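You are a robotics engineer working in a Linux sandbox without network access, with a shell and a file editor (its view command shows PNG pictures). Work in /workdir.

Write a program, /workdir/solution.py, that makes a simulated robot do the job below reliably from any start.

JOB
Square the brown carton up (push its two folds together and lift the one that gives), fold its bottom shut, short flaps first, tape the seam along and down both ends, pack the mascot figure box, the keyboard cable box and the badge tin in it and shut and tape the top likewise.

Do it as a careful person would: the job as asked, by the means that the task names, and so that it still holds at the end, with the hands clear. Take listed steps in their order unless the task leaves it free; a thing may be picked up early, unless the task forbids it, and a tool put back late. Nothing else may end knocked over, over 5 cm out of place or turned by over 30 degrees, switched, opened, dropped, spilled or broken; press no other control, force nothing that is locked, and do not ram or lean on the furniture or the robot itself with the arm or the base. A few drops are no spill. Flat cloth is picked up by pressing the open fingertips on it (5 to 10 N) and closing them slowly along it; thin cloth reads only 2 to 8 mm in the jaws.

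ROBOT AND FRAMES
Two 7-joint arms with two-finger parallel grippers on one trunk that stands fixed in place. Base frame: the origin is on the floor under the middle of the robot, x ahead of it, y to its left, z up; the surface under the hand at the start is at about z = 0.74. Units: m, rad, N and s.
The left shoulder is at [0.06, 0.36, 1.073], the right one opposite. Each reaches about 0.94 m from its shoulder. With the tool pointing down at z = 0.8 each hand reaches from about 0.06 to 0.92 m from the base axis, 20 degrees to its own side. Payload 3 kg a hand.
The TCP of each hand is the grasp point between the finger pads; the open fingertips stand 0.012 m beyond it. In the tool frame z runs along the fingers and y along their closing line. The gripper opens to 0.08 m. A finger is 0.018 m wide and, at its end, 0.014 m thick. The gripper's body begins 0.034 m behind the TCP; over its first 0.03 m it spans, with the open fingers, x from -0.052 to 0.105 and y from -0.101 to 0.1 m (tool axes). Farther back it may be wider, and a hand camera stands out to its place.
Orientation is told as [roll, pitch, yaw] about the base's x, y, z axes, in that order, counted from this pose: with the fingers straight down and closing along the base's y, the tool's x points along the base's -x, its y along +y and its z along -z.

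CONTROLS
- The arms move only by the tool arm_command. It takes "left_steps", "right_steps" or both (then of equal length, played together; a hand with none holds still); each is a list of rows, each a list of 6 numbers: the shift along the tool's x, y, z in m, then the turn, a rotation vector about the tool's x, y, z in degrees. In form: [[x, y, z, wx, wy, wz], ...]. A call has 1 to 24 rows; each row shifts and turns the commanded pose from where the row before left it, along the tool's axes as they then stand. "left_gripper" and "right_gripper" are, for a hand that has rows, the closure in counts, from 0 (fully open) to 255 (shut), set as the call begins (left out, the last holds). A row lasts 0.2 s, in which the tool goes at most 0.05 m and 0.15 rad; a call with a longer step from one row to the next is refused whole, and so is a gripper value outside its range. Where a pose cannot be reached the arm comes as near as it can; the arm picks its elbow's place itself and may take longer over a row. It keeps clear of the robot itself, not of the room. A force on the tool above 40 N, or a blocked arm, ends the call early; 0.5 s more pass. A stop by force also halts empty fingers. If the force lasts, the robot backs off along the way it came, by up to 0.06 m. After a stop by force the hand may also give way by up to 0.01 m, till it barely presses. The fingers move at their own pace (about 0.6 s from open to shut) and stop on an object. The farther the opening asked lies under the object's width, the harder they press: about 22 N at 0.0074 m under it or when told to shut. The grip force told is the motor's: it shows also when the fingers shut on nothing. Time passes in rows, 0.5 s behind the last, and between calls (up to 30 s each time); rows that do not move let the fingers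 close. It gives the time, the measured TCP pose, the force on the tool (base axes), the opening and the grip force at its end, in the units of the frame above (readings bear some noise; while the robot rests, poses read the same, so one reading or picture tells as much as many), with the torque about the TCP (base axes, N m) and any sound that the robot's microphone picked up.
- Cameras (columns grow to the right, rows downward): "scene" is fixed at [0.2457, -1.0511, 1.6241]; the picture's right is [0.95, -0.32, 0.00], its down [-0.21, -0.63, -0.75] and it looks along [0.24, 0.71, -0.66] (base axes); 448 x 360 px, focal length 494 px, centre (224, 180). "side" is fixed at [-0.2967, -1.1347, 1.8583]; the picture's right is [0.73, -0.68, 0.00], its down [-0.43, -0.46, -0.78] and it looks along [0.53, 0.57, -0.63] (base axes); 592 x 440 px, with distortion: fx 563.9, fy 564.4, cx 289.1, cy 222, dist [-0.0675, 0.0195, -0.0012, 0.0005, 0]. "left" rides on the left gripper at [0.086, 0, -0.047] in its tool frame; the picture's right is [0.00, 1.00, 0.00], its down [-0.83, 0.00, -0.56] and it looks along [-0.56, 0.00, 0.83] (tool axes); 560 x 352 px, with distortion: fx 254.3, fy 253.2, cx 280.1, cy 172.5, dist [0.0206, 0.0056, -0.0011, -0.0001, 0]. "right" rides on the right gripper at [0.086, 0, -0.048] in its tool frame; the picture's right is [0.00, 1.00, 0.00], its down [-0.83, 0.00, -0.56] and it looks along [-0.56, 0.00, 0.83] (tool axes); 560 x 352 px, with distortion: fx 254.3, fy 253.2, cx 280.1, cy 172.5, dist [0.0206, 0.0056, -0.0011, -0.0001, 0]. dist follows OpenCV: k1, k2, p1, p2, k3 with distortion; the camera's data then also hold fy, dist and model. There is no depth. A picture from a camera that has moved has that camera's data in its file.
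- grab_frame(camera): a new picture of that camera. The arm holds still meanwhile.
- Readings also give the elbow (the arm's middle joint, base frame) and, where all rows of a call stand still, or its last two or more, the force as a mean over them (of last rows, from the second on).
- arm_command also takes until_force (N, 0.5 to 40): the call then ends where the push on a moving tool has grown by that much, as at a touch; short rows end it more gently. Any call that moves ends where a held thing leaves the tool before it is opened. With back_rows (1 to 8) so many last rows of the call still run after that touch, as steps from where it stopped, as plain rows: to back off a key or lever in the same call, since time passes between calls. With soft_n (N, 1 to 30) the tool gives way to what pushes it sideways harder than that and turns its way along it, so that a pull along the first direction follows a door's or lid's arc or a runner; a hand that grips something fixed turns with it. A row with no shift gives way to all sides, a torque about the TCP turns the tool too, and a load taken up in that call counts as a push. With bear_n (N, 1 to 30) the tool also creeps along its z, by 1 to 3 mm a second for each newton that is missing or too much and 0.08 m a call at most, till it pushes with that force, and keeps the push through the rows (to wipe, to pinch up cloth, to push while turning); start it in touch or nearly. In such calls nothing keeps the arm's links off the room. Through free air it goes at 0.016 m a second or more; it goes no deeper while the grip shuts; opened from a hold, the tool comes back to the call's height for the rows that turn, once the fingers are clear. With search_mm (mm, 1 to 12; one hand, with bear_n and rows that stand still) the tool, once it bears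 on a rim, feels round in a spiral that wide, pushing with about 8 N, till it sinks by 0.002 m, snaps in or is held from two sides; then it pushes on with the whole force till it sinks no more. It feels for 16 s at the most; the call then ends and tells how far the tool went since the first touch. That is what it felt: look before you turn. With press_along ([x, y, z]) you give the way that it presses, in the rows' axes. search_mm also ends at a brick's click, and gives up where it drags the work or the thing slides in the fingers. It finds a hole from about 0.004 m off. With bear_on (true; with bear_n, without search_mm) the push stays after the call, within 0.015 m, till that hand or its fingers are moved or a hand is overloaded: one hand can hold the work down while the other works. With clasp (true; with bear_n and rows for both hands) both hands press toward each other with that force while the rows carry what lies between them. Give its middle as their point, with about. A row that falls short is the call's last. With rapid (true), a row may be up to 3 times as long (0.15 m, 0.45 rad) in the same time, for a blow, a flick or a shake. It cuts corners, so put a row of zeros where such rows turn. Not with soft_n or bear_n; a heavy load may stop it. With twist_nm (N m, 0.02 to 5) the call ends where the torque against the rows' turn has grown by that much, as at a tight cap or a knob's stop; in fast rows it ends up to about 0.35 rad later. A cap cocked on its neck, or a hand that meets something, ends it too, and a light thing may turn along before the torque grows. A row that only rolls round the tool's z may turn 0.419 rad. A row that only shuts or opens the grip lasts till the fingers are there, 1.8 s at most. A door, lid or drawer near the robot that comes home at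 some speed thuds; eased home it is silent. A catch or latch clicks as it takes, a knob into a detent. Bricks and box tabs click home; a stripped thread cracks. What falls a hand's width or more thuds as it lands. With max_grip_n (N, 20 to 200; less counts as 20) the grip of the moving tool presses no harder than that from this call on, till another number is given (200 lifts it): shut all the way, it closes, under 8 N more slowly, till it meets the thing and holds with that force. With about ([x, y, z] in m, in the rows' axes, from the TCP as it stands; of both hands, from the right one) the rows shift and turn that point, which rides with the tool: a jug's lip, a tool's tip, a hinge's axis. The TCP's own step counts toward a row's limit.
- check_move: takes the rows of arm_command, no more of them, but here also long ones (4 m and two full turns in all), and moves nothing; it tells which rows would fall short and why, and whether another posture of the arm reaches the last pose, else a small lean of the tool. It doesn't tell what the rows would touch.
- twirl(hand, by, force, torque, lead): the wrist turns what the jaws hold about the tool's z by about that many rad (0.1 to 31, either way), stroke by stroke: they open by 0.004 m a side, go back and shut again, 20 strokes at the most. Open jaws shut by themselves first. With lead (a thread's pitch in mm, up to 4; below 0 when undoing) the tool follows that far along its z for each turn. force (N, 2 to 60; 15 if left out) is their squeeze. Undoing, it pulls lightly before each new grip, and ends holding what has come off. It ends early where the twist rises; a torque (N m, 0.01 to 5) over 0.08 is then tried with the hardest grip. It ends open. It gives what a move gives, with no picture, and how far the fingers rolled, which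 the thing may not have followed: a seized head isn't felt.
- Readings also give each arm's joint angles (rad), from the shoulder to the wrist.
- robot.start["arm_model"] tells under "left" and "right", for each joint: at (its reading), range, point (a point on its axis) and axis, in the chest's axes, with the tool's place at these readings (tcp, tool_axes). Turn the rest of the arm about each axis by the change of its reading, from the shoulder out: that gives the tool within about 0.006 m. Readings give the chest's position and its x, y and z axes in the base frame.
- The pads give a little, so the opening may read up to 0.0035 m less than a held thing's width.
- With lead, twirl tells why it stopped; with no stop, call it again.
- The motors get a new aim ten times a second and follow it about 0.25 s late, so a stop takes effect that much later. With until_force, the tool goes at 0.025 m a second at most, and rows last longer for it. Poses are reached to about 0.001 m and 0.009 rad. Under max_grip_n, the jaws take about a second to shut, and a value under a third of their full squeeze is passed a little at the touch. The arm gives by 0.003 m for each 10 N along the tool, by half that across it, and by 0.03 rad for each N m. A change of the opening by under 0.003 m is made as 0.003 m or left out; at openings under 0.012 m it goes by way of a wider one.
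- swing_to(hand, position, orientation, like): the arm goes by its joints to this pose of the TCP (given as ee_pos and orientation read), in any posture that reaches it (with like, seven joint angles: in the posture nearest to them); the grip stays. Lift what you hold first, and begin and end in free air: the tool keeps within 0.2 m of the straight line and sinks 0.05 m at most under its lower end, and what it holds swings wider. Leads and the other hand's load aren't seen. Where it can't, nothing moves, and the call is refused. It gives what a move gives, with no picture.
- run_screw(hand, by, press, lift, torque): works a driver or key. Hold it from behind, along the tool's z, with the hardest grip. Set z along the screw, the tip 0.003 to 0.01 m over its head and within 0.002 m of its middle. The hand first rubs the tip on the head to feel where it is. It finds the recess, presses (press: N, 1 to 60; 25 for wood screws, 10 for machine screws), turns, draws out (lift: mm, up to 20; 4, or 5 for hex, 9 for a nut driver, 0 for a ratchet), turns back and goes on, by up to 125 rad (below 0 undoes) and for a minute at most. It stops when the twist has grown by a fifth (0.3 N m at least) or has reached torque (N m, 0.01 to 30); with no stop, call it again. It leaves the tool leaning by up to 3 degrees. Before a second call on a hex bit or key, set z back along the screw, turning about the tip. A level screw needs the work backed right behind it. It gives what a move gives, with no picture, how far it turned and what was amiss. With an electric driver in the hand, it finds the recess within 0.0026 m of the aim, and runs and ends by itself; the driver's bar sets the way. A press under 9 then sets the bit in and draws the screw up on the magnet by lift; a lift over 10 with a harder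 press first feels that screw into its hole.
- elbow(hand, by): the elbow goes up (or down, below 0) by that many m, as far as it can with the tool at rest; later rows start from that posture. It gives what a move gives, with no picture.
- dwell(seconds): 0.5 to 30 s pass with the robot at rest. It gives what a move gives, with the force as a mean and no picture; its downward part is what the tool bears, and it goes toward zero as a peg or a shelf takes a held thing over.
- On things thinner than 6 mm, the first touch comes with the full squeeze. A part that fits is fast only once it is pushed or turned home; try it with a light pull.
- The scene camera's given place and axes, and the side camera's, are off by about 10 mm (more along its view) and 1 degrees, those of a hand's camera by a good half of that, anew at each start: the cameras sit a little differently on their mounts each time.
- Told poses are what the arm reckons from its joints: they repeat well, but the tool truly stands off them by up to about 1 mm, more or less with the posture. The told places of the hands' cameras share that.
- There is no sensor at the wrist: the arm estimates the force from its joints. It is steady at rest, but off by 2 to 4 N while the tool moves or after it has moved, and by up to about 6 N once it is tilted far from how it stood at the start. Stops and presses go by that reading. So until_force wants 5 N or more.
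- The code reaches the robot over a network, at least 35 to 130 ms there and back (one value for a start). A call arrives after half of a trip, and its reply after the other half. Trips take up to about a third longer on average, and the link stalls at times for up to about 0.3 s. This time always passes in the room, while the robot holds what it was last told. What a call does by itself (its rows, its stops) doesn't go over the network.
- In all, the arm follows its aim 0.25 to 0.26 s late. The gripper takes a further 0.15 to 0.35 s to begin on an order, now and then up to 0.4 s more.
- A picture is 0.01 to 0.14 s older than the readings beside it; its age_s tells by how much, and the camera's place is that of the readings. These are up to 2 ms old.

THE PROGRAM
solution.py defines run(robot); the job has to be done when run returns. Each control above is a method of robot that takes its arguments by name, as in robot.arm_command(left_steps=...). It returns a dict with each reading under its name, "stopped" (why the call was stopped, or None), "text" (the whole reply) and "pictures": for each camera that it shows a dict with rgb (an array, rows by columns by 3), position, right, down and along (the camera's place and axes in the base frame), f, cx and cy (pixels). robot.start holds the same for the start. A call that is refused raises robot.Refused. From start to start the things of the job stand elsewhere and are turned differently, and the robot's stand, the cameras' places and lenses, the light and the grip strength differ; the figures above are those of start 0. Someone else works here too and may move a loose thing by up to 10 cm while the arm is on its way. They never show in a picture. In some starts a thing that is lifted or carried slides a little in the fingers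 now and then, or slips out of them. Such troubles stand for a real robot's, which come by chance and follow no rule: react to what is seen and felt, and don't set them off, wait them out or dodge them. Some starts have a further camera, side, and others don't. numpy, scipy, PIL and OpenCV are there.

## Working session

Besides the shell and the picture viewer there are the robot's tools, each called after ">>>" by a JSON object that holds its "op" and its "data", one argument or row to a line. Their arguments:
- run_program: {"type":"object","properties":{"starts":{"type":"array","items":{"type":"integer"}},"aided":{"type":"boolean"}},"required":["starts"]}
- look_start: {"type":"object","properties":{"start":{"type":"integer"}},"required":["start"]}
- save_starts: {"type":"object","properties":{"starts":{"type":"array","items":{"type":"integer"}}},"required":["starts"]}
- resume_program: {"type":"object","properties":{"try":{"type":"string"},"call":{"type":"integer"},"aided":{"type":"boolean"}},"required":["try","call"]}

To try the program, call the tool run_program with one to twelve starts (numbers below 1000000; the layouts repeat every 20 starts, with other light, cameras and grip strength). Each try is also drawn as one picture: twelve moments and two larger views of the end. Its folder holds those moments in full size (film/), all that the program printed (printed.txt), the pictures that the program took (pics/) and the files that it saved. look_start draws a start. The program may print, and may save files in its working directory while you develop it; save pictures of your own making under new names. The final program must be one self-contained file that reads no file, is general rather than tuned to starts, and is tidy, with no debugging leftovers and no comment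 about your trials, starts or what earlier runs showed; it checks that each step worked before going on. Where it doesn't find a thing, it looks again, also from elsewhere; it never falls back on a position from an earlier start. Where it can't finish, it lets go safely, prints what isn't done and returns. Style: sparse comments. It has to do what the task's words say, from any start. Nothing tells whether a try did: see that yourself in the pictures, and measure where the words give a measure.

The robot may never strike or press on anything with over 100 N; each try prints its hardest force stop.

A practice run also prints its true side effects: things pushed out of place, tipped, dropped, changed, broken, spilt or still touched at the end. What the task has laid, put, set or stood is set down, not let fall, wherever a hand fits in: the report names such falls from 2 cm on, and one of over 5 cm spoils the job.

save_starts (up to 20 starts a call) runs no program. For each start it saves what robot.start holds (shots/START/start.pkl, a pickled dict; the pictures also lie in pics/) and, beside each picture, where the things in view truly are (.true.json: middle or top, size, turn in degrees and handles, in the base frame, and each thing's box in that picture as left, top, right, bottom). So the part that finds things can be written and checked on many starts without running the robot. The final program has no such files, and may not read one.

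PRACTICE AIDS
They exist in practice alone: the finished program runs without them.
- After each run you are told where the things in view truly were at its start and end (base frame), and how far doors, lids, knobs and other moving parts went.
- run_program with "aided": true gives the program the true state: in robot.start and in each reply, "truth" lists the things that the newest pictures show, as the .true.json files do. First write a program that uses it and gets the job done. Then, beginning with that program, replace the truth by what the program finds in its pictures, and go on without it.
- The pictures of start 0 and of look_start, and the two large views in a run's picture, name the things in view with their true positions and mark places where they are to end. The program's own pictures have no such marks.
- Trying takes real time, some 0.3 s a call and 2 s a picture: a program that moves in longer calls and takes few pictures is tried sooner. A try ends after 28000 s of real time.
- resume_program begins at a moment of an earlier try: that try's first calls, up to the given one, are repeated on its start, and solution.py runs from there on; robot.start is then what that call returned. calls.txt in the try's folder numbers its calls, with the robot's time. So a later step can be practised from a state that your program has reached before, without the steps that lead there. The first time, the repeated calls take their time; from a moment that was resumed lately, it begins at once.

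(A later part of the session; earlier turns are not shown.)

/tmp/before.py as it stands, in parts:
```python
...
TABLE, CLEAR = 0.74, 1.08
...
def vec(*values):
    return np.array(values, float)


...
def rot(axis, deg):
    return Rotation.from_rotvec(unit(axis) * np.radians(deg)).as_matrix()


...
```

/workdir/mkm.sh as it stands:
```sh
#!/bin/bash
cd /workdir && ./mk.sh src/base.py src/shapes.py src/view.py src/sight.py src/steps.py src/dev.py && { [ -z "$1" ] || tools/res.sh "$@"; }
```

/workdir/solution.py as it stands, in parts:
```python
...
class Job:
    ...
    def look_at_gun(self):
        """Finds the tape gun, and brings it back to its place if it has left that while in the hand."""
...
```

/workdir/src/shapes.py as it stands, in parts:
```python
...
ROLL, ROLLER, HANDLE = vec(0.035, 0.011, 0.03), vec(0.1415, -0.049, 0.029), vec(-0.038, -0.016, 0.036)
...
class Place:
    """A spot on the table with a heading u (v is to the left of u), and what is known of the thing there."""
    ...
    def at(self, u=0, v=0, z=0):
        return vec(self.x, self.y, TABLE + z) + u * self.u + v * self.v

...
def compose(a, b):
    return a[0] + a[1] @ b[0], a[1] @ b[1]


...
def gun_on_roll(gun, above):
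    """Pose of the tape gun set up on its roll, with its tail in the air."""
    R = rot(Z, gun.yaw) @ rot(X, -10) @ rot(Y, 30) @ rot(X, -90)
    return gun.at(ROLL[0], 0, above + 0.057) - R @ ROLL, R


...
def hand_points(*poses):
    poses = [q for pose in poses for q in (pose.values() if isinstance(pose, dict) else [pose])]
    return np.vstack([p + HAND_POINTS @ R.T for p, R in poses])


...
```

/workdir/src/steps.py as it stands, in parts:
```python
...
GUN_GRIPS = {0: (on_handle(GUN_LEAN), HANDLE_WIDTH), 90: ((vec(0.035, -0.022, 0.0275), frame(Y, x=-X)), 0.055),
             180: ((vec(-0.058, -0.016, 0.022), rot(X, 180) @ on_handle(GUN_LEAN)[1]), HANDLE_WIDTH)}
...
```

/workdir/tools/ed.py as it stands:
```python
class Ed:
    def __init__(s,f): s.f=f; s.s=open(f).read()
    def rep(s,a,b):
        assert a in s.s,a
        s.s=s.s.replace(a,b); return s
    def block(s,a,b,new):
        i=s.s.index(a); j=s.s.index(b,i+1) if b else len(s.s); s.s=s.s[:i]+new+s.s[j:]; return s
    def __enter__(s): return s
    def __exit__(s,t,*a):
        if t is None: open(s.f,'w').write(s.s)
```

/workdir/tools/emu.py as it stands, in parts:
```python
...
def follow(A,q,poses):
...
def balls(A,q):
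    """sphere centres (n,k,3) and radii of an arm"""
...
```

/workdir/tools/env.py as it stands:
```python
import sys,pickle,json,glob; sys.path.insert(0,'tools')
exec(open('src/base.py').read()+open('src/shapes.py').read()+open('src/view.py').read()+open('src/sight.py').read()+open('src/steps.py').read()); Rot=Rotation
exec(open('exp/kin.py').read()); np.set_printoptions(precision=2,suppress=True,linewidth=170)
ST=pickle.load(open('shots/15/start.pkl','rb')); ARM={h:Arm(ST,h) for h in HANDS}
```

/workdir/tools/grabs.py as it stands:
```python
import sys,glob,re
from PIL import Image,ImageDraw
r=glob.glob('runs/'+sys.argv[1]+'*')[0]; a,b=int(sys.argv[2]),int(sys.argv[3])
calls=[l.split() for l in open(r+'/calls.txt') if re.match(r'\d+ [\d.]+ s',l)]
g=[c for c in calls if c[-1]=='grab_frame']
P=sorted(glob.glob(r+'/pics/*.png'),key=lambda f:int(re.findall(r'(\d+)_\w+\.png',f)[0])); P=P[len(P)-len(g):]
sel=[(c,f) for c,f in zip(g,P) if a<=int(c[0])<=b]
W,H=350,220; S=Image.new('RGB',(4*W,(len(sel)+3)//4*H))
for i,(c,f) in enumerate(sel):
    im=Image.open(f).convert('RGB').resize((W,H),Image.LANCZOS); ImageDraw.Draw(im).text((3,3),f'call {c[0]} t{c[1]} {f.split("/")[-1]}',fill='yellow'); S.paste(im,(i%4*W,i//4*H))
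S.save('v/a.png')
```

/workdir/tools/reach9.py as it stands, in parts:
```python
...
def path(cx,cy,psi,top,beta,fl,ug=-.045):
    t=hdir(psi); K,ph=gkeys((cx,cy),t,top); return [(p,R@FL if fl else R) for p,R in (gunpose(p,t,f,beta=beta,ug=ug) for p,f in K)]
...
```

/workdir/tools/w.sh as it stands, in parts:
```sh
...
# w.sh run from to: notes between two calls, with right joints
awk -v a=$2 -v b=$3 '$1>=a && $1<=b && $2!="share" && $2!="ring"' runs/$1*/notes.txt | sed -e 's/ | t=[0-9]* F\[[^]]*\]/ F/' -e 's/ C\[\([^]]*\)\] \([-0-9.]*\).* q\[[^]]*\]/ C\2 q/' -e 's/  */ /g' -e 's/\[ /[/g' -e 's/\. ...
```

>>> {"op": "resume_program", "data": {
  "try": "091_start117",
  "call": 339,
  "aided": true
}}

```text
start 117: the program ran to its end; ended at 1060 s after 254 calls; force stops 0; side effects: none; picture: runs/092_start117/film.png
truly, at the start (base frame, m): brown carton middle [0.491, -0.141, 0.742], turned -92.0 degrees; mascot figure box middle [0.542, 0.049, 0.767], turned -176.0 degrees; brown carton inside top [0.446, -0.139, 0.818], turned -92.0 degrees; keyboard cable box middle [0.541, 0.144, 0.762], turned -179.0 degrees; badge tin middle [0.54, 0.239, 0.761], turned -179.0 degrees; brown carton back wall middle [0.486, -0.291, 0.751], turned to 178.0 degrees (shut 90.0, open 0.0); brown carton left wall middle [0.492, -0.111, 0.748], turned to 2.0 degrees (shut 90.0, open 0.0); brown carton back bottom flap middle [0.397, -0.288, 0.751], turned to 0.0 degrees (shut 90.0, open 0.0); brown carton front bottom flap middle [0.402, -0.138, 0.742], turned to 0.0 degrees (shut 90.0, open 0.0); brown carton left bottom flap middle [0.407, -0.108, 0.748], turned to 0.0 degrees (shut 90.0, open 0.0); brown carton right wall middle [0.485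, -0.321, 0.744], turned to 2.0 degrees (shut 90.0, open 0.0); brown carton back top flap middle [0.575, -0.293, 0.751], turned to 0.0 degrees (shut 90.0, open 0.0); brown carton front top flap middle [0.579, -0.143, 0.742], turned to 0.0 degrees (shut 90.0, open 0.0); brown carton left top flap middle [0.576, -0.113, 0.748], turned to 0.0 degrees (shut 90.0, open 0.0); brown carton right bottom flap middle [0.4, -0.318, 0.744], turned to -0.0 degrees (shut 90.0, open 0.0); brown carton right top flap middle [0.57, -0.323, 0.744], turned to -0.0 degrees (shut 90.0, open 0.0)
truly, at the end (base frame, m): brown carton middle [0.428, -0.207, 0.866], turned -57.0 degrees; mascot figure box middle [0.541, 0.079, 0.767], turned -171.0 degrees; brown carton inside top [0.493, -0.165, 0.911], turned -57.0 degrees; keyboard cable box middle [0.541, 0.144, 0.762], turned -179.0 degrees; badge tin middle [0.54, 0.239, 0.761], turned -179.0 degrees; brown carton left bottom flap middle [0.455, -0.108, 0.913], turned to 89.9 degrees (shut 90.0, open 0.0); brown carton right bottom flap middle [0.53, -0.223, 0.913], turned to 89.9 degrees (shut 90.0, open 0.0); brown carton front bottom flap middle [0.46, -0.186, 0.917], turned to 90.2 degrees (shut 90.0, open 0.0); brown carton left wall middle [0.434, -0.076, 0.866], turned to 89.9 degrees (shut 90.0, open 0.0); brown carton back bottom flap middle [0.525, -0.144, 0.917], turned to 90.2 degrees (shut 90.0, open 0.0); brown carton right wall middle [0.551, -0.255, 0.866], turned to 89.9 degrees (shut 90.0, open 0.0); brown carton back wall middle [0.557, -0.123, 0.866], turned to 90.1 degrees (shut 90.0, open 0.0); brown carton left top flap middle [0.434, -0.076, 0.782], turned to 0.0 degrees (shut 90.0, open 0.0); brown carton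 right top flap middle [0.551, -0.255, 0.782], turned to -0.0 degrees (shut 90.0, open 0.0); brown carton front top flap middle [0.428, -0.207, 0.778], turned to -0.3 degrees (shut 90.0, open 0.0); brown carton back top flap middle [0.557, -0.123, 0.778], turned to -0.0 degrees (shut 90.0, open 0.0)
truly, parts that move: brown carton back wall turns from 90 (shut) to 0 (open) degrees: 178 at the start, 90.1 to 178 on the way, 90.1 at the end; brown carton left wall turns from 90 (shut) to 0 (open) degrees: 2 at the start, 2 to 89.9 on the way, 89.9 at the end; brown carton back bottom flap turns from 90 (shut) to 0 (open) degrees: 0 at the start, 0 to 90.3 on the way, 90.2 at the end; brown carton front bottom flap turns from 90 (shut) to 0 (open) degrees: 0 at the start, 0 to 90.3 on the way, 90.2 at the end; brown carton left bottom flap turns from 90 (shut) to 0 (open) degrees: 0 at the start, 0 to 90 on the way, 89.9 at the end; brown carton right wall turns from 90 (shut) to 0 (open) degrees: 2 at the start, 2 to 89.9 on the way, 89.9 at the end; brown carton back top flap turns from 90 (shut) to 0 (open) degrees: 0 at the start, -0.1 to 0.2 on the way, -0 at the end; brown carton front top flap turns from 90 (shut) to 0 (open) degrees: 0 at the start, -0.4 to 0.5 on the way, -0.3 at the end
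An attempt to tape the bottom failed: the tape gun is not seen
An attempt to tape the bottom failed: the tape gun is not seen
An attempt to tape the bottom failed: the tape gun is not seen
Done
```

```bash
cd /workdir; cut -c1-220 runs/086_start114/printed.txt; awk '$1>=312 && $1<=420 {printf "%s:%s:%s ", $1,$2,substr($4,1,2)}' runs/086_start114/calls.txt; grep -v "arm_command$\|grab_frame$\|swing_to$" runs/086_start114/calls.txt | head; python3 tools/grabs.py 086_start114 312 420
```

```text
An attempt to pack the mascot figure box failed: the mascot figure box cannot be picked up
Done
312:520.8:gr 313:522.6:ar 314:522.7:gr 315:522.8:gr 316:526.0:sw 317:527.7:sw 318:528.9:ar 319:530.1:ar 320:531.7:ar 321:533.5:ar 322:534.4:ar 323:535.8:ar 324:536.8:ar 325:538.0:ar 326:539.5:sw 327:541.8:sw 328:543.0:ar 329:543.1:gr 330:543.1:gr 331:544.9:sw 332:545.7:ar 333:547.6:sw 334:548.6:ar 335:548.7:gr 336:551.4:ar 337:551.5:gr 338:553.5:ar 339:555.1:ar 340:557.1:ar 341:558.8:sw 342:559.9:ar 343:560.0:gr 344:562.1:ar 345:566.0:ar 346:568.4:ar 347:570.9:ar 348:572.0:sw 349:573.0:ar 350:573.0:gr 351:575.2:ar 352:579.0:ar 353:580.6:ar 354:582.6:ar 355:583.7:sw 356:585.2:ar 357:585.4:gr 358:587.8:ar 359:591.5:ar 360:592.8:ar 361:594.8:ar 362:595.9:sw 363:597.7:ar 364:597.8:gr 365:599.9:ar 366:603.8:ar 367:605.5:ar 368:607.5:ar 369:608.7:sw 370:610.2:ar 371:610.3:gr 372:612.4:ar 373:616.3:ar 374:618.3:ar 375:619.7:ar 376:620.6:ar 377:622.0:ar 378:623.8:ar 379:625.0:sw 380:626.9:sw 381:628.0:ar 382:628.1:gr 383:628.2:gr 384:631.0:sw 385:631.8:ar 386:633.6:sw 387:634.6:ar 388:634.7:gr 389:637.2:ar 390:641.0:ar 391:642.9:ar 392:644.9:ar 393:646.0:sw 394:647.4:ar 395:647.5:gr 396:649.9:ar 397:653.6:ar 398:655.6:ar 399:657.4:ar 400:658.6:sw 401:660.1:ar 402:660.2:gr 403:663.9:ar 404:664.0:gr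 405:665.5:ar 406:667.5:ar 407:670.2:ar 408:671.9:sw 409:672.9:ar 410:673.0:gr 411:676.1:ar 412:676.1:gr 413:677.9:ar 414:680.0:ar 415:681.9:ar 416:684.1:ar 417:684.2:gr 418:689.2:ar 419:694.6:ar 420:696.0:ar 
```

View /workdir/v/a.png

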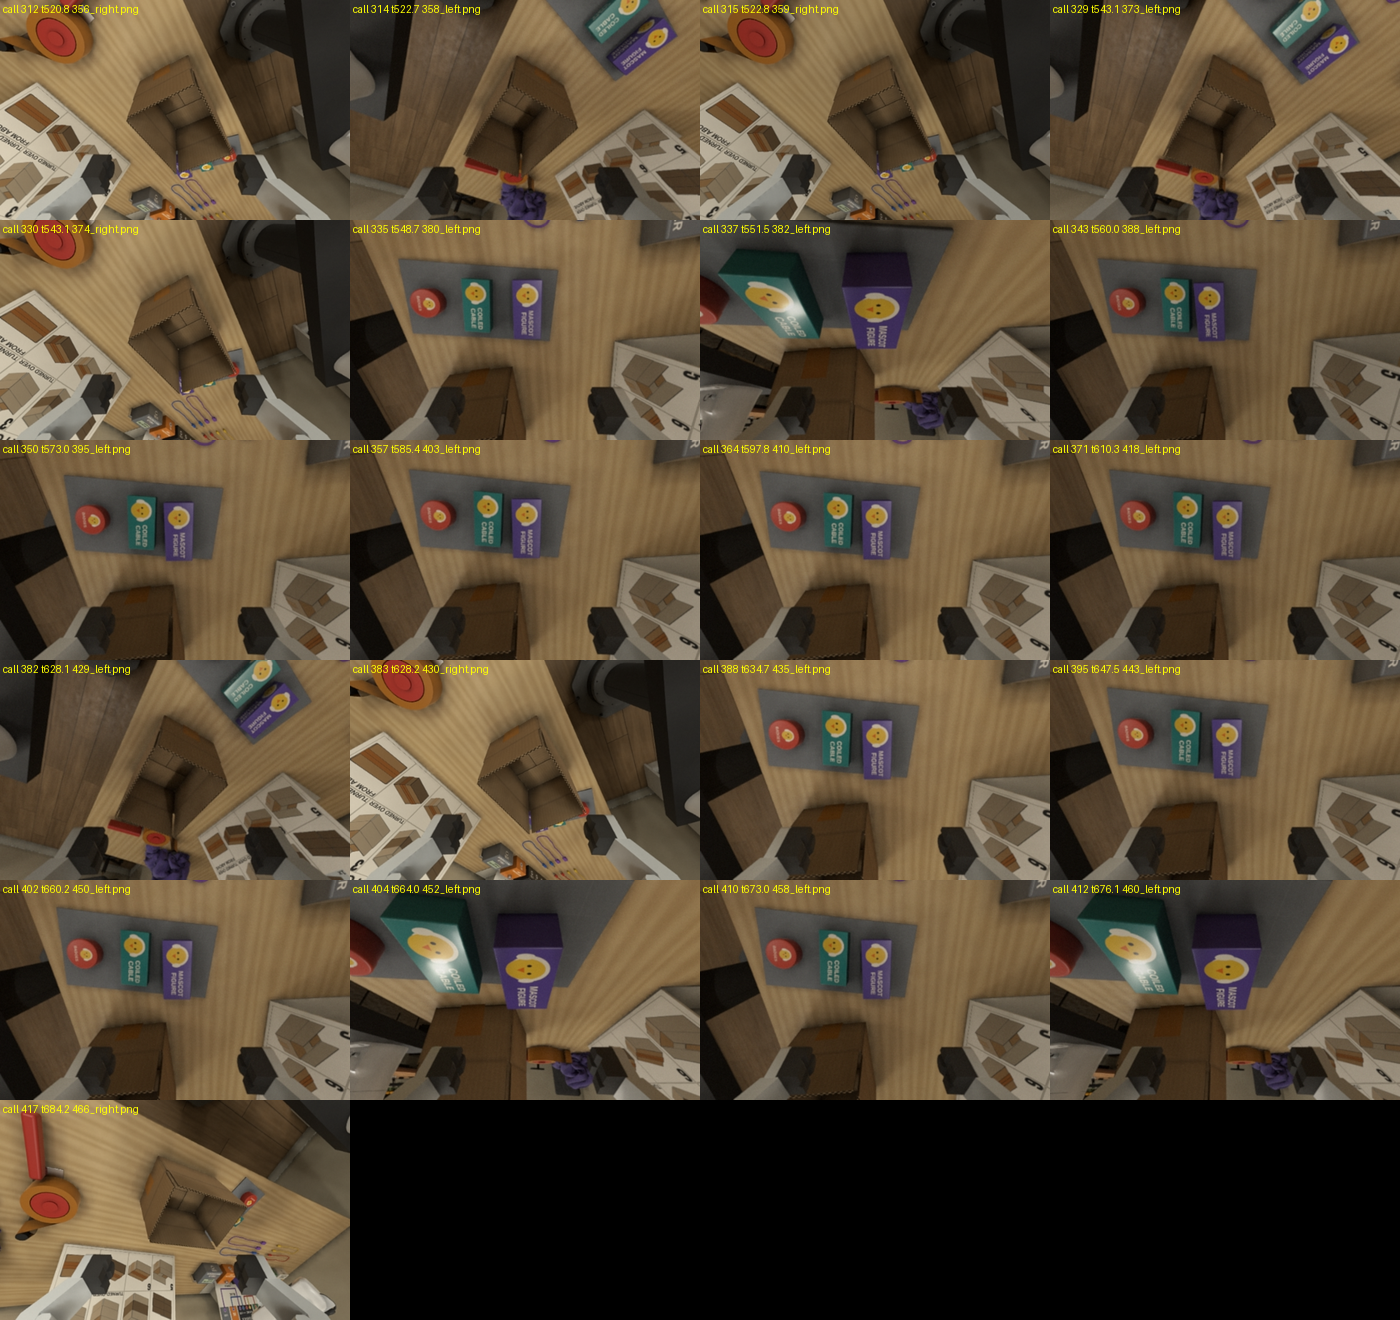

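```bash
cd /workdir; grep -v "share\|ring" runs/092_start117/notes.txt | sed -e 's/ | t=.* q\[[^]]*\]/ q/' -e 's/  */ /g' -e 's/\[ /[/g' -e 's/rip[rip, ]*rip/R/' | cut -c1-150 | head -70; grep -h -B3 -A4 'drag at' runs/07[4-9]*/notes.txt runs/087*/notes.txt | grep -E 'SPOT (masc|keyb|badge)|drag' | sed -e 's/ | t=[0-9]* F\(\[[^]]*\]\).*/ \1/' | cut -c1-110 | head -50
```

```text
339 ==== tapeB q [-0.3 -0.3 -0. 2.4 -0. 1.1 -0.3]
345 SPOT tape gun (0.557,-0.497,-41) err 1,1,1.3 180 0.776 true [0.556, -0.498, 0.767] 1.000 176 q [-0.6 0.1 0.1 2.1 -0. 1.3 -0.9]
352 fetch 180 0.022 q [-2.2 -0.8 2.1 2.5 2.1 0.6 1.3]
359 fetched [-32.2 3.9 127.2] q [-1.5 0.7 0.9 2.3 0.8 1. -3.7]
367 SPOT tape gun (0.628,-0.398,37) err 93,-41,66.4 180 0.548 true [0.572, -0.482, 0.827] 14.000 90 q [-0.6 0.1 0.2 2.1 -0. 1.3 -0.8]
373 SPOT tape gun (0.385,-0.594,125) err 94,197,-47.8 90 0.483 true [0.572, -0.482, 0.827] 14.000 90 q [0. 0.2 -0.3 1.9 0. 1.4 -0.7]
379 SPOT tape gun (0.576,-0.292,100) err 161,-102,-72.6 90 0.698 true [0.572, -0.482, 0.827] 14.000 90 q [-0.9 0. 0.3 2. -0.2 1.5 -1. ]
385 SPOT tape gun (0.634,-0.431,19) err 74,-31,48.6 180 0.591 true [0.572, -0.482, 0.827] 14.000 90 q [-0. -0.1 -0. 2. 0. 1.4 -0.5]
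385 TROUBLE the tape gun is not seen q [-0. -0.1 -0. 2. 0. 1.4 -0.5]
393 SPOT tape gun (0.554,-0.591,-136) err 106,28,51.7 90 0.467 true [0.572, -0.482, 0.827] 14.000 90 q [-0.6 0.1 0.1 2.1 -0. 1.3 -0.9]
399 SPOT tape gun (0.585,-0.295,90) err 187,-12,75.9 0 0.503 true [0.572, -0.482, 0.827] 14.000 90 q [-0.6 0.2 0.1 1.8 -0.1 1.4 -1. ]
405 SPOT tape gun (0.623,-0.434,23) err 64,-28,52.7 180 0.548 true [0.572, -0.482, 0.827] 14.000 90 q [0.1 -0. -0.2 2. 0. 1.4 -0.5]
411 SPOT tape gun (0.570,-0.606,-119) err 123,14,68.8 90 0.477 true [0.572, -0.482, 0.827] 14.000 90 q [-0.1 0.2 -0.2 1.8 0. 1.5 -0.7]
411 TROUBLE the tape gun is not seen q [-0.1 0.2 -0.2 1.8 0. 1.5 -0.7]
418 SPOT tape gun (0.631,-0.382,35) err 110,-37,63.9 180 0.494 true [0.572, -0.482, 0.827] 14.000 90 q [-0.6 0.1 0.1 2.1 -0. 1.3 -0.9]
424 SPOT tape gun (0.421,-0.603,87) err -67,182,-85.5 90 0.538 true [0.572, -0.482, 0.827] 14.000 90 q [0. 0.2 -0.2 1.9 0.1 1.4 -0.7]
430 SPOT tape gun (0.603,-0.301,97) err 176,-53,82.8 0 0.621 true [0.572, -0.482, 0.827] 14.000 90 q [-0.9 -0. 0.2 2. -0.2 1.4 -1.1]
436 SPOT tape gun (0.544,-0.584,38) err -105,13,67.5 180 0.551 true [0.572, -0.482, 0.827] 14.000 90 q [0.1 0. -0.2 1.9 0. 1.4 -0.5]
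436 TROUBLE the tape gun is not seen q [0.1 0. -0.2 1.9 0. 1.4 -0.5]
443 SPOT tape gun (0.613,-0.471,46) err 25,-34,53.6 90 0.477 true [0.572, -0.482, 0.827] 14.000 90 q [-0.5 0. 0.1 2.1 -0. 1.3 -0.9]
449 SPOT tape gun (0.577,-0.511,43) err -16,-24,29.3 0 0.469 true [0.572, -0.482, 0.827] 14.000 90 q [-0. 0.2 -0.3 1.8 0. 1.4 -0.8]
455 SPOT tape gun (0.586,-0.543,-116) err 60,19,71.6 90 0.473 true [0.572, -0.482, 0.827] 14.000 90 q [-0.1 0.1 -0.4 1.9 -0. 1.4 -0.9]
462 fetch 90 0.000 q [0. 0.5 -0.4 2.2 -0.5 0.4 1.8]
470 SPOT tape gun (0.301,-0.490,140) err 186,-11,1.7 180 0.552 true [0.487, -0.489, 0.789] 2.000 90 q [-0.1 0.2 -0.4 1.9 0. 1.3 -1. ]
476 SPOT tape gun (0.485,-0.490,-20) err -2,-1,-0.2 90 0.842 true [0.487, -0.489, 0.789] 2.000 90 q [-1. -0.1 0.5 2.2 -0.2 1.6 -0.9]
482 SPOT tape gun (0.486,-0.490,-20) err -1,-1,-0.2 90 0.870 true [0.487, -0.489, 0.789] 2.000 90 q [-0.2 -0.2 -0.3 2.2 -0.1 1.3 -0.8]
489 fetch 90 0.054 q [-0.2 0.3 0.1 2.5 1.6 0. -1.8]
494 fetched [30.7 23.5 75.2] q [-0.7 0.6 0.3 2.1 0.9 0.9 -1.3]
502 SPOT tape gun (0.557,-0.505,-3) err -0,-1,-0.3 0 0.918 true [0.557, -0.504, 0.769] -3.000 0 q [-0.7 0.1 0.3 2. -0. 1.3 -0.8]
508 SPOT carton (0.490,-0.175,123) err -1,2,-0.2 q [0. -0.3 0. 2.3 -0. 1.2 -1.4]
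508 taping (0.498,-0.173,123) 0.032 0.027 q [0. -0.3 0. 2.3 -0. 1.2 -1.4]
508 tape 0.565 0.000 q [0. -0.3 0. 2.3 -0. 1.2 -1.4]
508 taping (0.498,-0.173,123) 0.032 0.027 q [0. -0.3 0. 2.3 -0. 1.2 -1.4]
511 LATE (0.490,-0.174,123) 0.002 err 1,1,-0.1 q [0. -0.3 0. 2.3 -0. 1.2 -1.4]
514 held [0.4 -0.3 7.3] q [0. -0.3 0. 2.3 -0. 1.2 -1.4]
519 SPOT tape gun (0.557,-0.505,-3) err 0,-1,-0.3 0 0.910 true [0.557, -0.504, 0.769] -3.000 0 q [-0.5 0.1 0.1 2. -0. 1.3 -0.9]
524 wrist [-0.2 0.4 0. 2.4 2. 0.1 1. ] q [-0.2 0.4 0. 2.4 2. 0.1 1. ]
527 HOLD 0 [26.7 -1.2 0. 0.2] true [26.7 1.3 -1. ] q [-0.1 0.5 -0.1 2.3 2.2 0.1 0.8]
531 HOLD 2 [26.8 -1.6 0. 0.4] true [26.6 0.8 -2.1] q [-0.1 -0.1 -0.2 2.3 1.5 0.9 -1.6]
532 roll [-137. -48. -48.] [-0.1 -0.1 -0.7] 22.100 q [-0.2 0.3 -0.2 2.2 1.6 1.2 -1.5]
533 roll [-114. -30. -48.] R [1. -2.8 0. ] 23.000 q [-0.2 0.2 -0.2 2.3 1.6 1.2 -1.5]
534 roll [-114. 1. -42.] R [0.3 -2.1 0.7] 23.000 q [-0.1 0.1 -0.2 2.3 1.6 1.1 -1.5]
535 roll [-105. 5.5 -22. ] R [-0.5 -0. 1. ] 22.100 q [-0.1 -0.2 -0.1 2.5 1.6 0.8 -1.7]
536 roll [-98. 3.5 -19. ] R [-0.1 -0.6 1.9] 22.100 q [-0. -0.2 -0.1 2.5 1.7 0.8 -1.7]
537 roll [-50. 3.5 -18. ] R [-0.3 -0.6 1.9] 22.100 q [0. -0.3 0. 2.6 1.7 0.7 -1.8]
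539 roll [30. 3.5 -18. ] R [-0.8 -0.5 1.8] 22.300 q [0.1 -0.4 0.1 2.7 1.9 0.5 -1.8]
541 parted snap q [-0.1 -0.1 -0.2 2.3 1.4 0.9 -1.6]
545 HOLD 0 [27.7 -1.4 0. 0.7] true [27.8 1.9 -1.3] q [-0.3 0.3 0.1 2.4 1.9 0. 1. ]
547 laid [-38. -16.6 36.6] q [-0.2 0.5 -0. 2.3 2.3 0.2 0.7]
556 SPOT tape gun (0.555,-0.497,1) err 0,-1,-0.4 0 0.912 true [0.555, -0.496, 0.769] 1.000 0 q [-0.7 0.1 0.2 2. -0. 1.3 -0.9]
565 SPOT carton (0.490,-0.175,123) err 1,1,-0.2 q [0. -0.3 -0. 2.3 -0. 1.2 -1.4]
565 tape 1.000 1.000 q [0. -0.3 -0. 2.3 -0. 1.2 -1.4]
565 tape 1.000 1.000 q [0. -0.3 -0. 2.3 -0. 1.2 -1.4]
565 taping (0.498,-0.173,123) 0.032 0.027 q [0. -0.3 -0. 2.3 -0. 1.2 -1.4]
571 turned [4.3 3.9 1. ] [-3.1 -1.2 -0.1] q [0.2 -0.2 0.2 2.8 0.1 0.5 -0.3]
579 SPOT carton (0.487,-0.156,33) err 0,-1,0.4 q [0.1 -0.5 -0. 2.5 0. 1.2 -1. ]
585 turned [4.8 3.5 -0.1] [-3.4 -1.7 -1. ] q [0.3 -0.1 0.1 2.8 0. 0.5 -0.2]
593 SPOT carton (0.491,-0.165,123) err 1,1,-0.2 q [0.1 -0.3 -0. 2.3 -0. 1.2 -1.4]
593 tape 1.000 1.000 q [0.1 -0.3 -0. 2.3 -0. 1.2 -1.4]
```

```bash
cd /workdir; cat > /tmp/t.py <<'P'
exec(open('tools/emu.py').read())
A=ARM['right']
def on_roll(gun,above,roll,pitch):
    R = rot(Z, gun.yaw) @ rot(X, -roll) @ rot(Y, pitch) @ rot(X, -90)
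    return gun.at(ROLL[0], 0, above + 0.057) - R @ ROLL, R
g=Place(.555,-.497,1)
for roll in (10,14,18):
  for pitch in (30,24,20,16):
    pose=compose(on_roll(g,0,roll,pitch),GUN_GRIPS[180][0]); P=hand_points(pose)
    Q,PP,E=follow(A,vec(-1.5,.7,.9,2.3,.8,1.,-3.6),[pose]*3); c,r=balls(A,Q[:,-1])
    print(roll,pitch,'tcp',round((pose[0][2]-TABLE)*1000),'hand',round((P[:,2].min()-TABLE)*1000),'arm',round(((c[0,:,2]-r).min()-TABLE)*1000),Q[0,-1],E[0,-1].round(4))
P
python3 /tmp/t.py;  grep -h 'drag' runs/07[4-9]*/notes.txt runs/08*/notes.txt | grep -c 'drag at'; for f in $(grep -l 'drag at' runs/07[4-9]*/notes.txt runs/08*/notes.txt); do echo $f; grep -E 'SPOT (masc|keyb|badge)|drag' $f | grep -B2 -A1 'drag at' | sed -e 's/ | t=[0-9]* F\(\[[^]]*\]\).*/ \1/' | cut -c1-100; done | head -60
```

```text
10 30 tcp 127 hand 47 arm 52 [-1.69  0.83  1.07  2.32  0.59  0.84 -3.49] 0.0
10 24 tcp 120 hand 35 arm 39 [-1.74  0.89  1.07  2.33  0.56  0.83 -3.6 ] 0.0
10 20 tcp 115 hand 27 arm 30 [-1.75  0.93  1.06  2.34  0.55  0.83 -3.68] 0.0
10 16 tcp 109 hand 20 arm 21 [-1.77  0.96  1.05  2.33  0.54  0.83 -3.75] 0.0
14 30 tcp 127 hand 50 arm 57 [-1.69  0.79  1.09  2.36  0.59  0.77 -3.5 ] 0.0
14 24 tcp 120 hand 39 arm 43 [-1.73  0.85  1.09  2.37  0.57  0.77 -3.62] 0.0
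14 20 tcp 114 hand 31 arm 34 [-1.75  0.88  1.08  2.37  0.56  0.77 -3.7 ] 0.0
14 16 tcp 109 hand 24 arm 25 [-1.76  0.92  1.07  2.37  0.55  0.78 -3.77] 0.0
18 30 tcp 126 hand 54 arm 61 [-1.69  0.75  1.11  2.39  0.59  0.71 -3.51] 0.0
18 24 tcp 119 hand 43 arm 48 [-1.72  0.81  1.11  2.4   0.58  0.71 -3.63] 0.0
18 20 tcp 114 hand 35 arm 39 [-1.74  0.84  1.1   2.4   0.57  0.71 -3.71] 0.0
18 16 tcp 109 hand 28 arm 30 [-1.75  0.88  1.09  2.4   0.56  0.72 -3.79] 0.0
0
```

```bash
cd /workdir; python3 - <<'P'
import sys; sys.path.insert(0,'tools')
from ed import Ed
with Ed('src/shapes.py') as e:
    e.rep("rot(X, -10) @ rot(Y, 30) @ rot(X, -90)","rot(X, -12) @ rot(Y, 21) @ rot(X, -90)")
P
python3 - <<'P'
import glob,re
for f in sorted(glob.glob('/workdir/runs/0[78]*/notes.txt')):
    L=[l.split(' | ')[0] for l in open(f) if re.search(r'SPOT (masc|keyb|badge)|drag|LATE|picked',l)]
    for i,l in enumerate(L[:-1]):
        if ' drag ' in l and 'SPOT' in L[i+1] and i: print(f.split('/')[3],L[i-1][:60],'|',l,'|',L[i+1].split('(')[1][:20])
P
./mkm.sh 087_start117 tapeB tapeB; cat >> solution.py <<'P'
AT = 339
AFTER = """
J.gun_out = True; J.box = Place(.491, -.174, 123, up='bottom', flaps=None); J.state = 'shut'
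Job.tape = lambda s, end: s.look_at_gun()
"""
P
```

```text
079_start27 657 SPOT keyboard cable box (0.451,-0.004,135) err -2,0,-0.5 | 657 drag -0.004 (0.459,-0.012,0) 0.007 | 0.452,-0.005,136) er
079_start27 663 SPOT keyboard cable box (0.452,-0.005,136) err -2,0,-0.5 | 663 drag -0.003 (0.460,-0.013,0) 0.007 | 0.453,-0.007,135) er
079_start27 669 SPOT keyboard cable box (0.453,-0.007,135) err -2,0,-0.6 | 669 drag -0.001 (0.461,-0.015,0) 0.007 | 0.455,-0.009,135) er
079_start35 649 SPOT keyboard cable box (0.407,0.089,25) err -3,4,-0.0 | 649 drag 0.001 (0.407,0.099,0) 0.008 | 0.409,0.089,24) err 
079_start35 740 SPOT keyboard cable box (0.411,0.091,31) err -0,-0,0.1 | 740 drag 0.000 (0.403,0.099,0) 0.010 | 0.408,0.094,31) err 
087_start117 call 101
```

>>> {"op": "resume_program", "data": {
  "try": "091_start117",
  "call": 339,
  "aided": true
}}

```text
start 117: the program ran to its end; ended at 803 s after 120 calls; force stops 0; side effects: none; picture: runs/093_start117/film.png
truly, at the start (base frame, m): brown carton middle [0.491, -0.141, 0.742], turned -92.0 degrees; mascot figure box middle [0.542, 0.049, 0.767], turned -176.0 degrees; brown carton inside top [0.446, -0.139, 0.818], turned -92.0 degrees; keyboard cable box middle [0.541, 0.144, 0.762], turned -179.0 degrees; badge tin middle [0.54, 0.239, 0.761], turned -179.0 degrees; brown carton back wall middle [0.486, -0.291, 0.751], turned to 178.0 degrees (shut 90.0, open 0.0); brown carton left wall middle [0.492, -0.111, 0.748], turned to 2.0 degrees (shut 90.0, open 0.0); brown carton back bottom flap middle [0.397, -0.288, 0.751], turned to 0.0 degrees (shut 90.0, open 0.0); brown carton front bottom flap middle [0.402, -0.138, 0.742], turned to 0.0 degrees (shut 90.0, open 0.0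); brown carton left bottom flap middle [0.407, -0.108, 0.748], turned to 0.0 degrees (shut 90.0, open 0.0); brown carton right wall middle [0.485, -0.321, 0.744], turned to 2.0 degrees (shut 90.0, open 0.0); brown carton back top flap middle [0.575, -0.293, 0.751], turned to 0.0 degrees (shut 90.0, open 0.0); brown carton front top flap middle [0.579, -0.143, 0.742], turned to 0.0 degrees (shut 90.0, open 0.0); brown carton left top flap middle [0.576, -0.113, 0.748], turned to 0.0 degrees (shut 90.0, open 0.0); brown carton right bottom flap middle [0.4, -0.318, 0.744], turned to -0.0 degrees (shut 90.0, open 0.0); brown carton right top flap middle [0.57, -0.323, 0.744], turned to -0.0 degrees (shut 90.0, open 0.0)
truly, at the end (base frame, m): brown carton middle [0.555, -0.132, 0.866], turned 123.0 degrees; mascot figure box middle [0.541, 0.079, 0.767], turned -171.0 degrees; brown carton inside top [0.491, -0.174, 0.911], turned 123.0 degrees; keyboard cable box middle [0.541, 0.144, 0.762], turned -179.0 degrees; badge tin middle [0.54, 0.239, 0.761], turned -179.0 degrees; brown carton right bottom flap middle [0.453, -0.117, 0.913], turned to 90.0 degrees (shut 90.0, open 0.0); brown carton front bottom flap middle [0.523, -0.153, 0.917], turned to 90.3 degrees (shut 90.0, open 0.0); brown carton back bottom flap middle [0.459, -0.195, 0.917], turned to 90.3 degrees (shut 90.0, open 0.0); brown carton right wall middle [0.432, -0.085, 0.866], turned to 89.9 degrees (shut 90.0, open 0.0); brown carton left bottom flap middle [0.528, -0.232, 0.913], turned to 90.0 degrees (shut 90.0, open 0.0); brown carton back wall middle [0.427, -0.216, 0.866], turned to 90.1 degrees (shut 90.0, open 0.0); red tape gun middle [0.551, -0.503, 0.769], turned -8.0 degrees; brown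 carton left wall middle [0.549, -0.264, 0.866], turned to 89.9 degrees (shut 90.0, open 0.0); brown carton right top flap middle [0.433, -0.085, 0.782], turned to -0.0 degrees (shut 90.0, open 0.0); brown carton front top flap middle [0.555, -0.132, 0.778], turned to 0.2 degrees (shut 90.0, open 0.0); brown carton back top flap middle [0.427, -0.216, 0.778], turned to 0.2 degrees (shut 90.0, open 0.0)
truly, parts that move: brown carton back wall turns from 90 (shut) to 0 (open) degrees: 178 at the start, 90.1 to 178 on the way, 90.1 at the end; brown carton left wall turns from 90 (shut) to 0 (open) degrees: 2 at the start, 2 to 89.9 on the way, 89.9 at the end; brown carton back bottom flap turns from 90 (shut) to 0 (open) degrees: 0 at the start, 0 to 90.3 on the way, 90.3 at the end; brown carton front bottom flap turns from 90 (shut) to 0 (open) degrees: 0 at the start, 0 to 90.3 on the way, 90.3 at the end; brown carton left bottom flap turns from 90 (shut) to 0 (open) degrees: 0 at the start, 0 to 90 on the way, 90 at the end; brown carton right wall turns from 90 (shut) to 0 (open) degrees: 2 at the start, 2 to 89.9 on the way, 89.9 at the end; brown carton back top flap turns from 90 (shut) to 0 (open) degrees: 0 at the start, 0 to 0.2 on the way, 0.2 at the end; brown carton front top flap turns from 90 (shut) to 0 (open) degrees: 0 at the start, 0 to 0.2 on the way, 0.2 at the end
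An attempt to tape the bottom failed: the tape gun is not seen
Done
```

```bash
cd /workdir; grep -v "share\|ring" runs/093_start117/notes.txt | sed -e 's/ | t=.* q\[[^]]*\]/ q/' -e 's/  */ /g' -e 's/\[ /[/g' -e 's/rip[rip, ]*rip/R/' | cut -c1-150 | head -70; python3 tools/grabs.py 093_start117 340 385
```

```text
339 ==== tapeB q [-0.3 -0.3 -0. 2.4 -0. 1.1 -0.3]
345 SPOT tape gun (0.557,-0.497,-41) err 1,1,1.3 180 0.774 true [0.556, -0.498, 0.767] 1.000 176 q [-0.6 0. 0.1 2.1 -0. 1.3 -0.9]
352 fetch 180 0.022 q [-2.2 -0.8 2.1 2.5 2.1 0.6 1.3]
358 fetched [-42.2 4. 159. ] q [1.2 -1.2 -1.9 2.4 0.1 0.7 -3.2]
366 SPOT tape gun (0.675,-0.279,65) err 190,5,76.2 0 0.532 true [0.6, -0.454, 0.827] -11.000 90 q [-0.5 0.1 0.1 2.1 -0. 1.3 -0.9]
372 SPOT tape gun (0.553,-0.565,-128) err 117,31,63.1 0 0.533 true [0.6, -0.454, 0.827] -11.000 90 q [0.1 0.2 -0.1 1.7 0.1 1.4 -0.5]
378 SPOT tape gun (0.586,-0.367,-106) err -88,-5,-73.4 90 0.524 true [0.6, -0.454, 0.827] -11.000 90 q [-0.4 0.1 -0.1 1.9 -0.1 1.4 -1. ]
384 SPOT tape gun (0.647,-0.387,40) err 72,-39,-85.4 180 0.526 true [0.6, -0.454, 0.827] -11.000 90 q [-0.2 -0. -0. 2. -0. 1.4 -0.6]
384 TROUBLE the tape gun is not seen q [-0.2 -0. -0. 2. -0. 1.4 -0.6]
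392 SPOT tape gun (0.687,-0.282,59) err 192,15,69.7 0 0.504 true [0.6, -0.454, 0.827] -11.000 90 q [-0.5 0.1 0.1 2.1 -0. 1.3 -0.9]
398 SPOT tape gun (0.575,-0.513,44) err -64,-0,77.1 90 0.563 true [0.6, -0.454, 0.827] -11.000 90 q [0.1 0.3 -0.1 1.7 0.1 1.4 -0.5]
404 SPOT tape gun (0.595,-0.386,-110) err -68,-3,-77.2 90 0.515 true [0.6, -0.454, 0.827] -11.000 90 q [-0.1 0.1 -0.3 1.9 -0. 1.4 -0.9]
410 SPOT tape gun (0.642,-0.385,44) err 71,-38,-82.0 180 0.502 true [0.6, -0.454, 0.827] -11.000 90 q [0. 0. -0.2 1.9 -0. 1.4 -0.6]
414 fetch 180 0.048 q [-0. 0.4 -0.1 2.1 0.1 0.6 -1.7]
422 SPOT tape gun None ? true [0.504, -0.434, 0.789] -13.000 90 q [0. 0.2 -0.2 1.9 0.1 1.3 -0.7]
428 SPOT tape gun (0.346,-0.369,143) err 165,43,-24.2 0 0.526 true [0.504, -0.434, 0.789] -13.000 90 q [0. 0.2 -0.2 1.8 0.1 1.4 -0.7]
434 SPOT tape gun (0.504,-0.434,-35) err 0,-0,-0.0 90 0.813 true [0.504, -0.434, 0.789] -13.000 90 q [-0.2 -0.2 -0.1 2.3 -0.1 1.6 -0.6]
440 SPOT tape gun (0.504,-0.436,-35) err 0,-2,-0.5 90 0.850 true [0.504, -0.434, 0.789] -13.000 90 q [-0.3 -0.2 0. 2.2 -0.1 1.4 -0.8]
446 fetch 90 0.054 q [0.1 0.3 -0.3 2.7 -0.4 -0.2 0.5]
451 fetched [30.8 23.9 75.4] q [-0.7 0.6 0.3 2.1 0.8 0.9 -1.3]
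459 SPOT tape gun (0.551,-0.504,-8) err 0,-1,-0.2 0 0.917 true [0.551, -0.503, 0.769] -8.000 0 q [-0.7 0.1 0.3 2. -0. 1.3 -0.8]Traceback (most recent call last):
    fh = fp.fileno()
         ^^^^^^^^^
AttributeError: '_idat' object has no attribute 'fileno'

During handling of the above exception, another exception occurred:

Traceback (most recent call last):
  File "/workdir/tools/grabs.py", line 11, in <module>
    S.save('v/a.png')
    ~~~~~~^^^^^^^^^^^
ValueError: cannot write empty image
```

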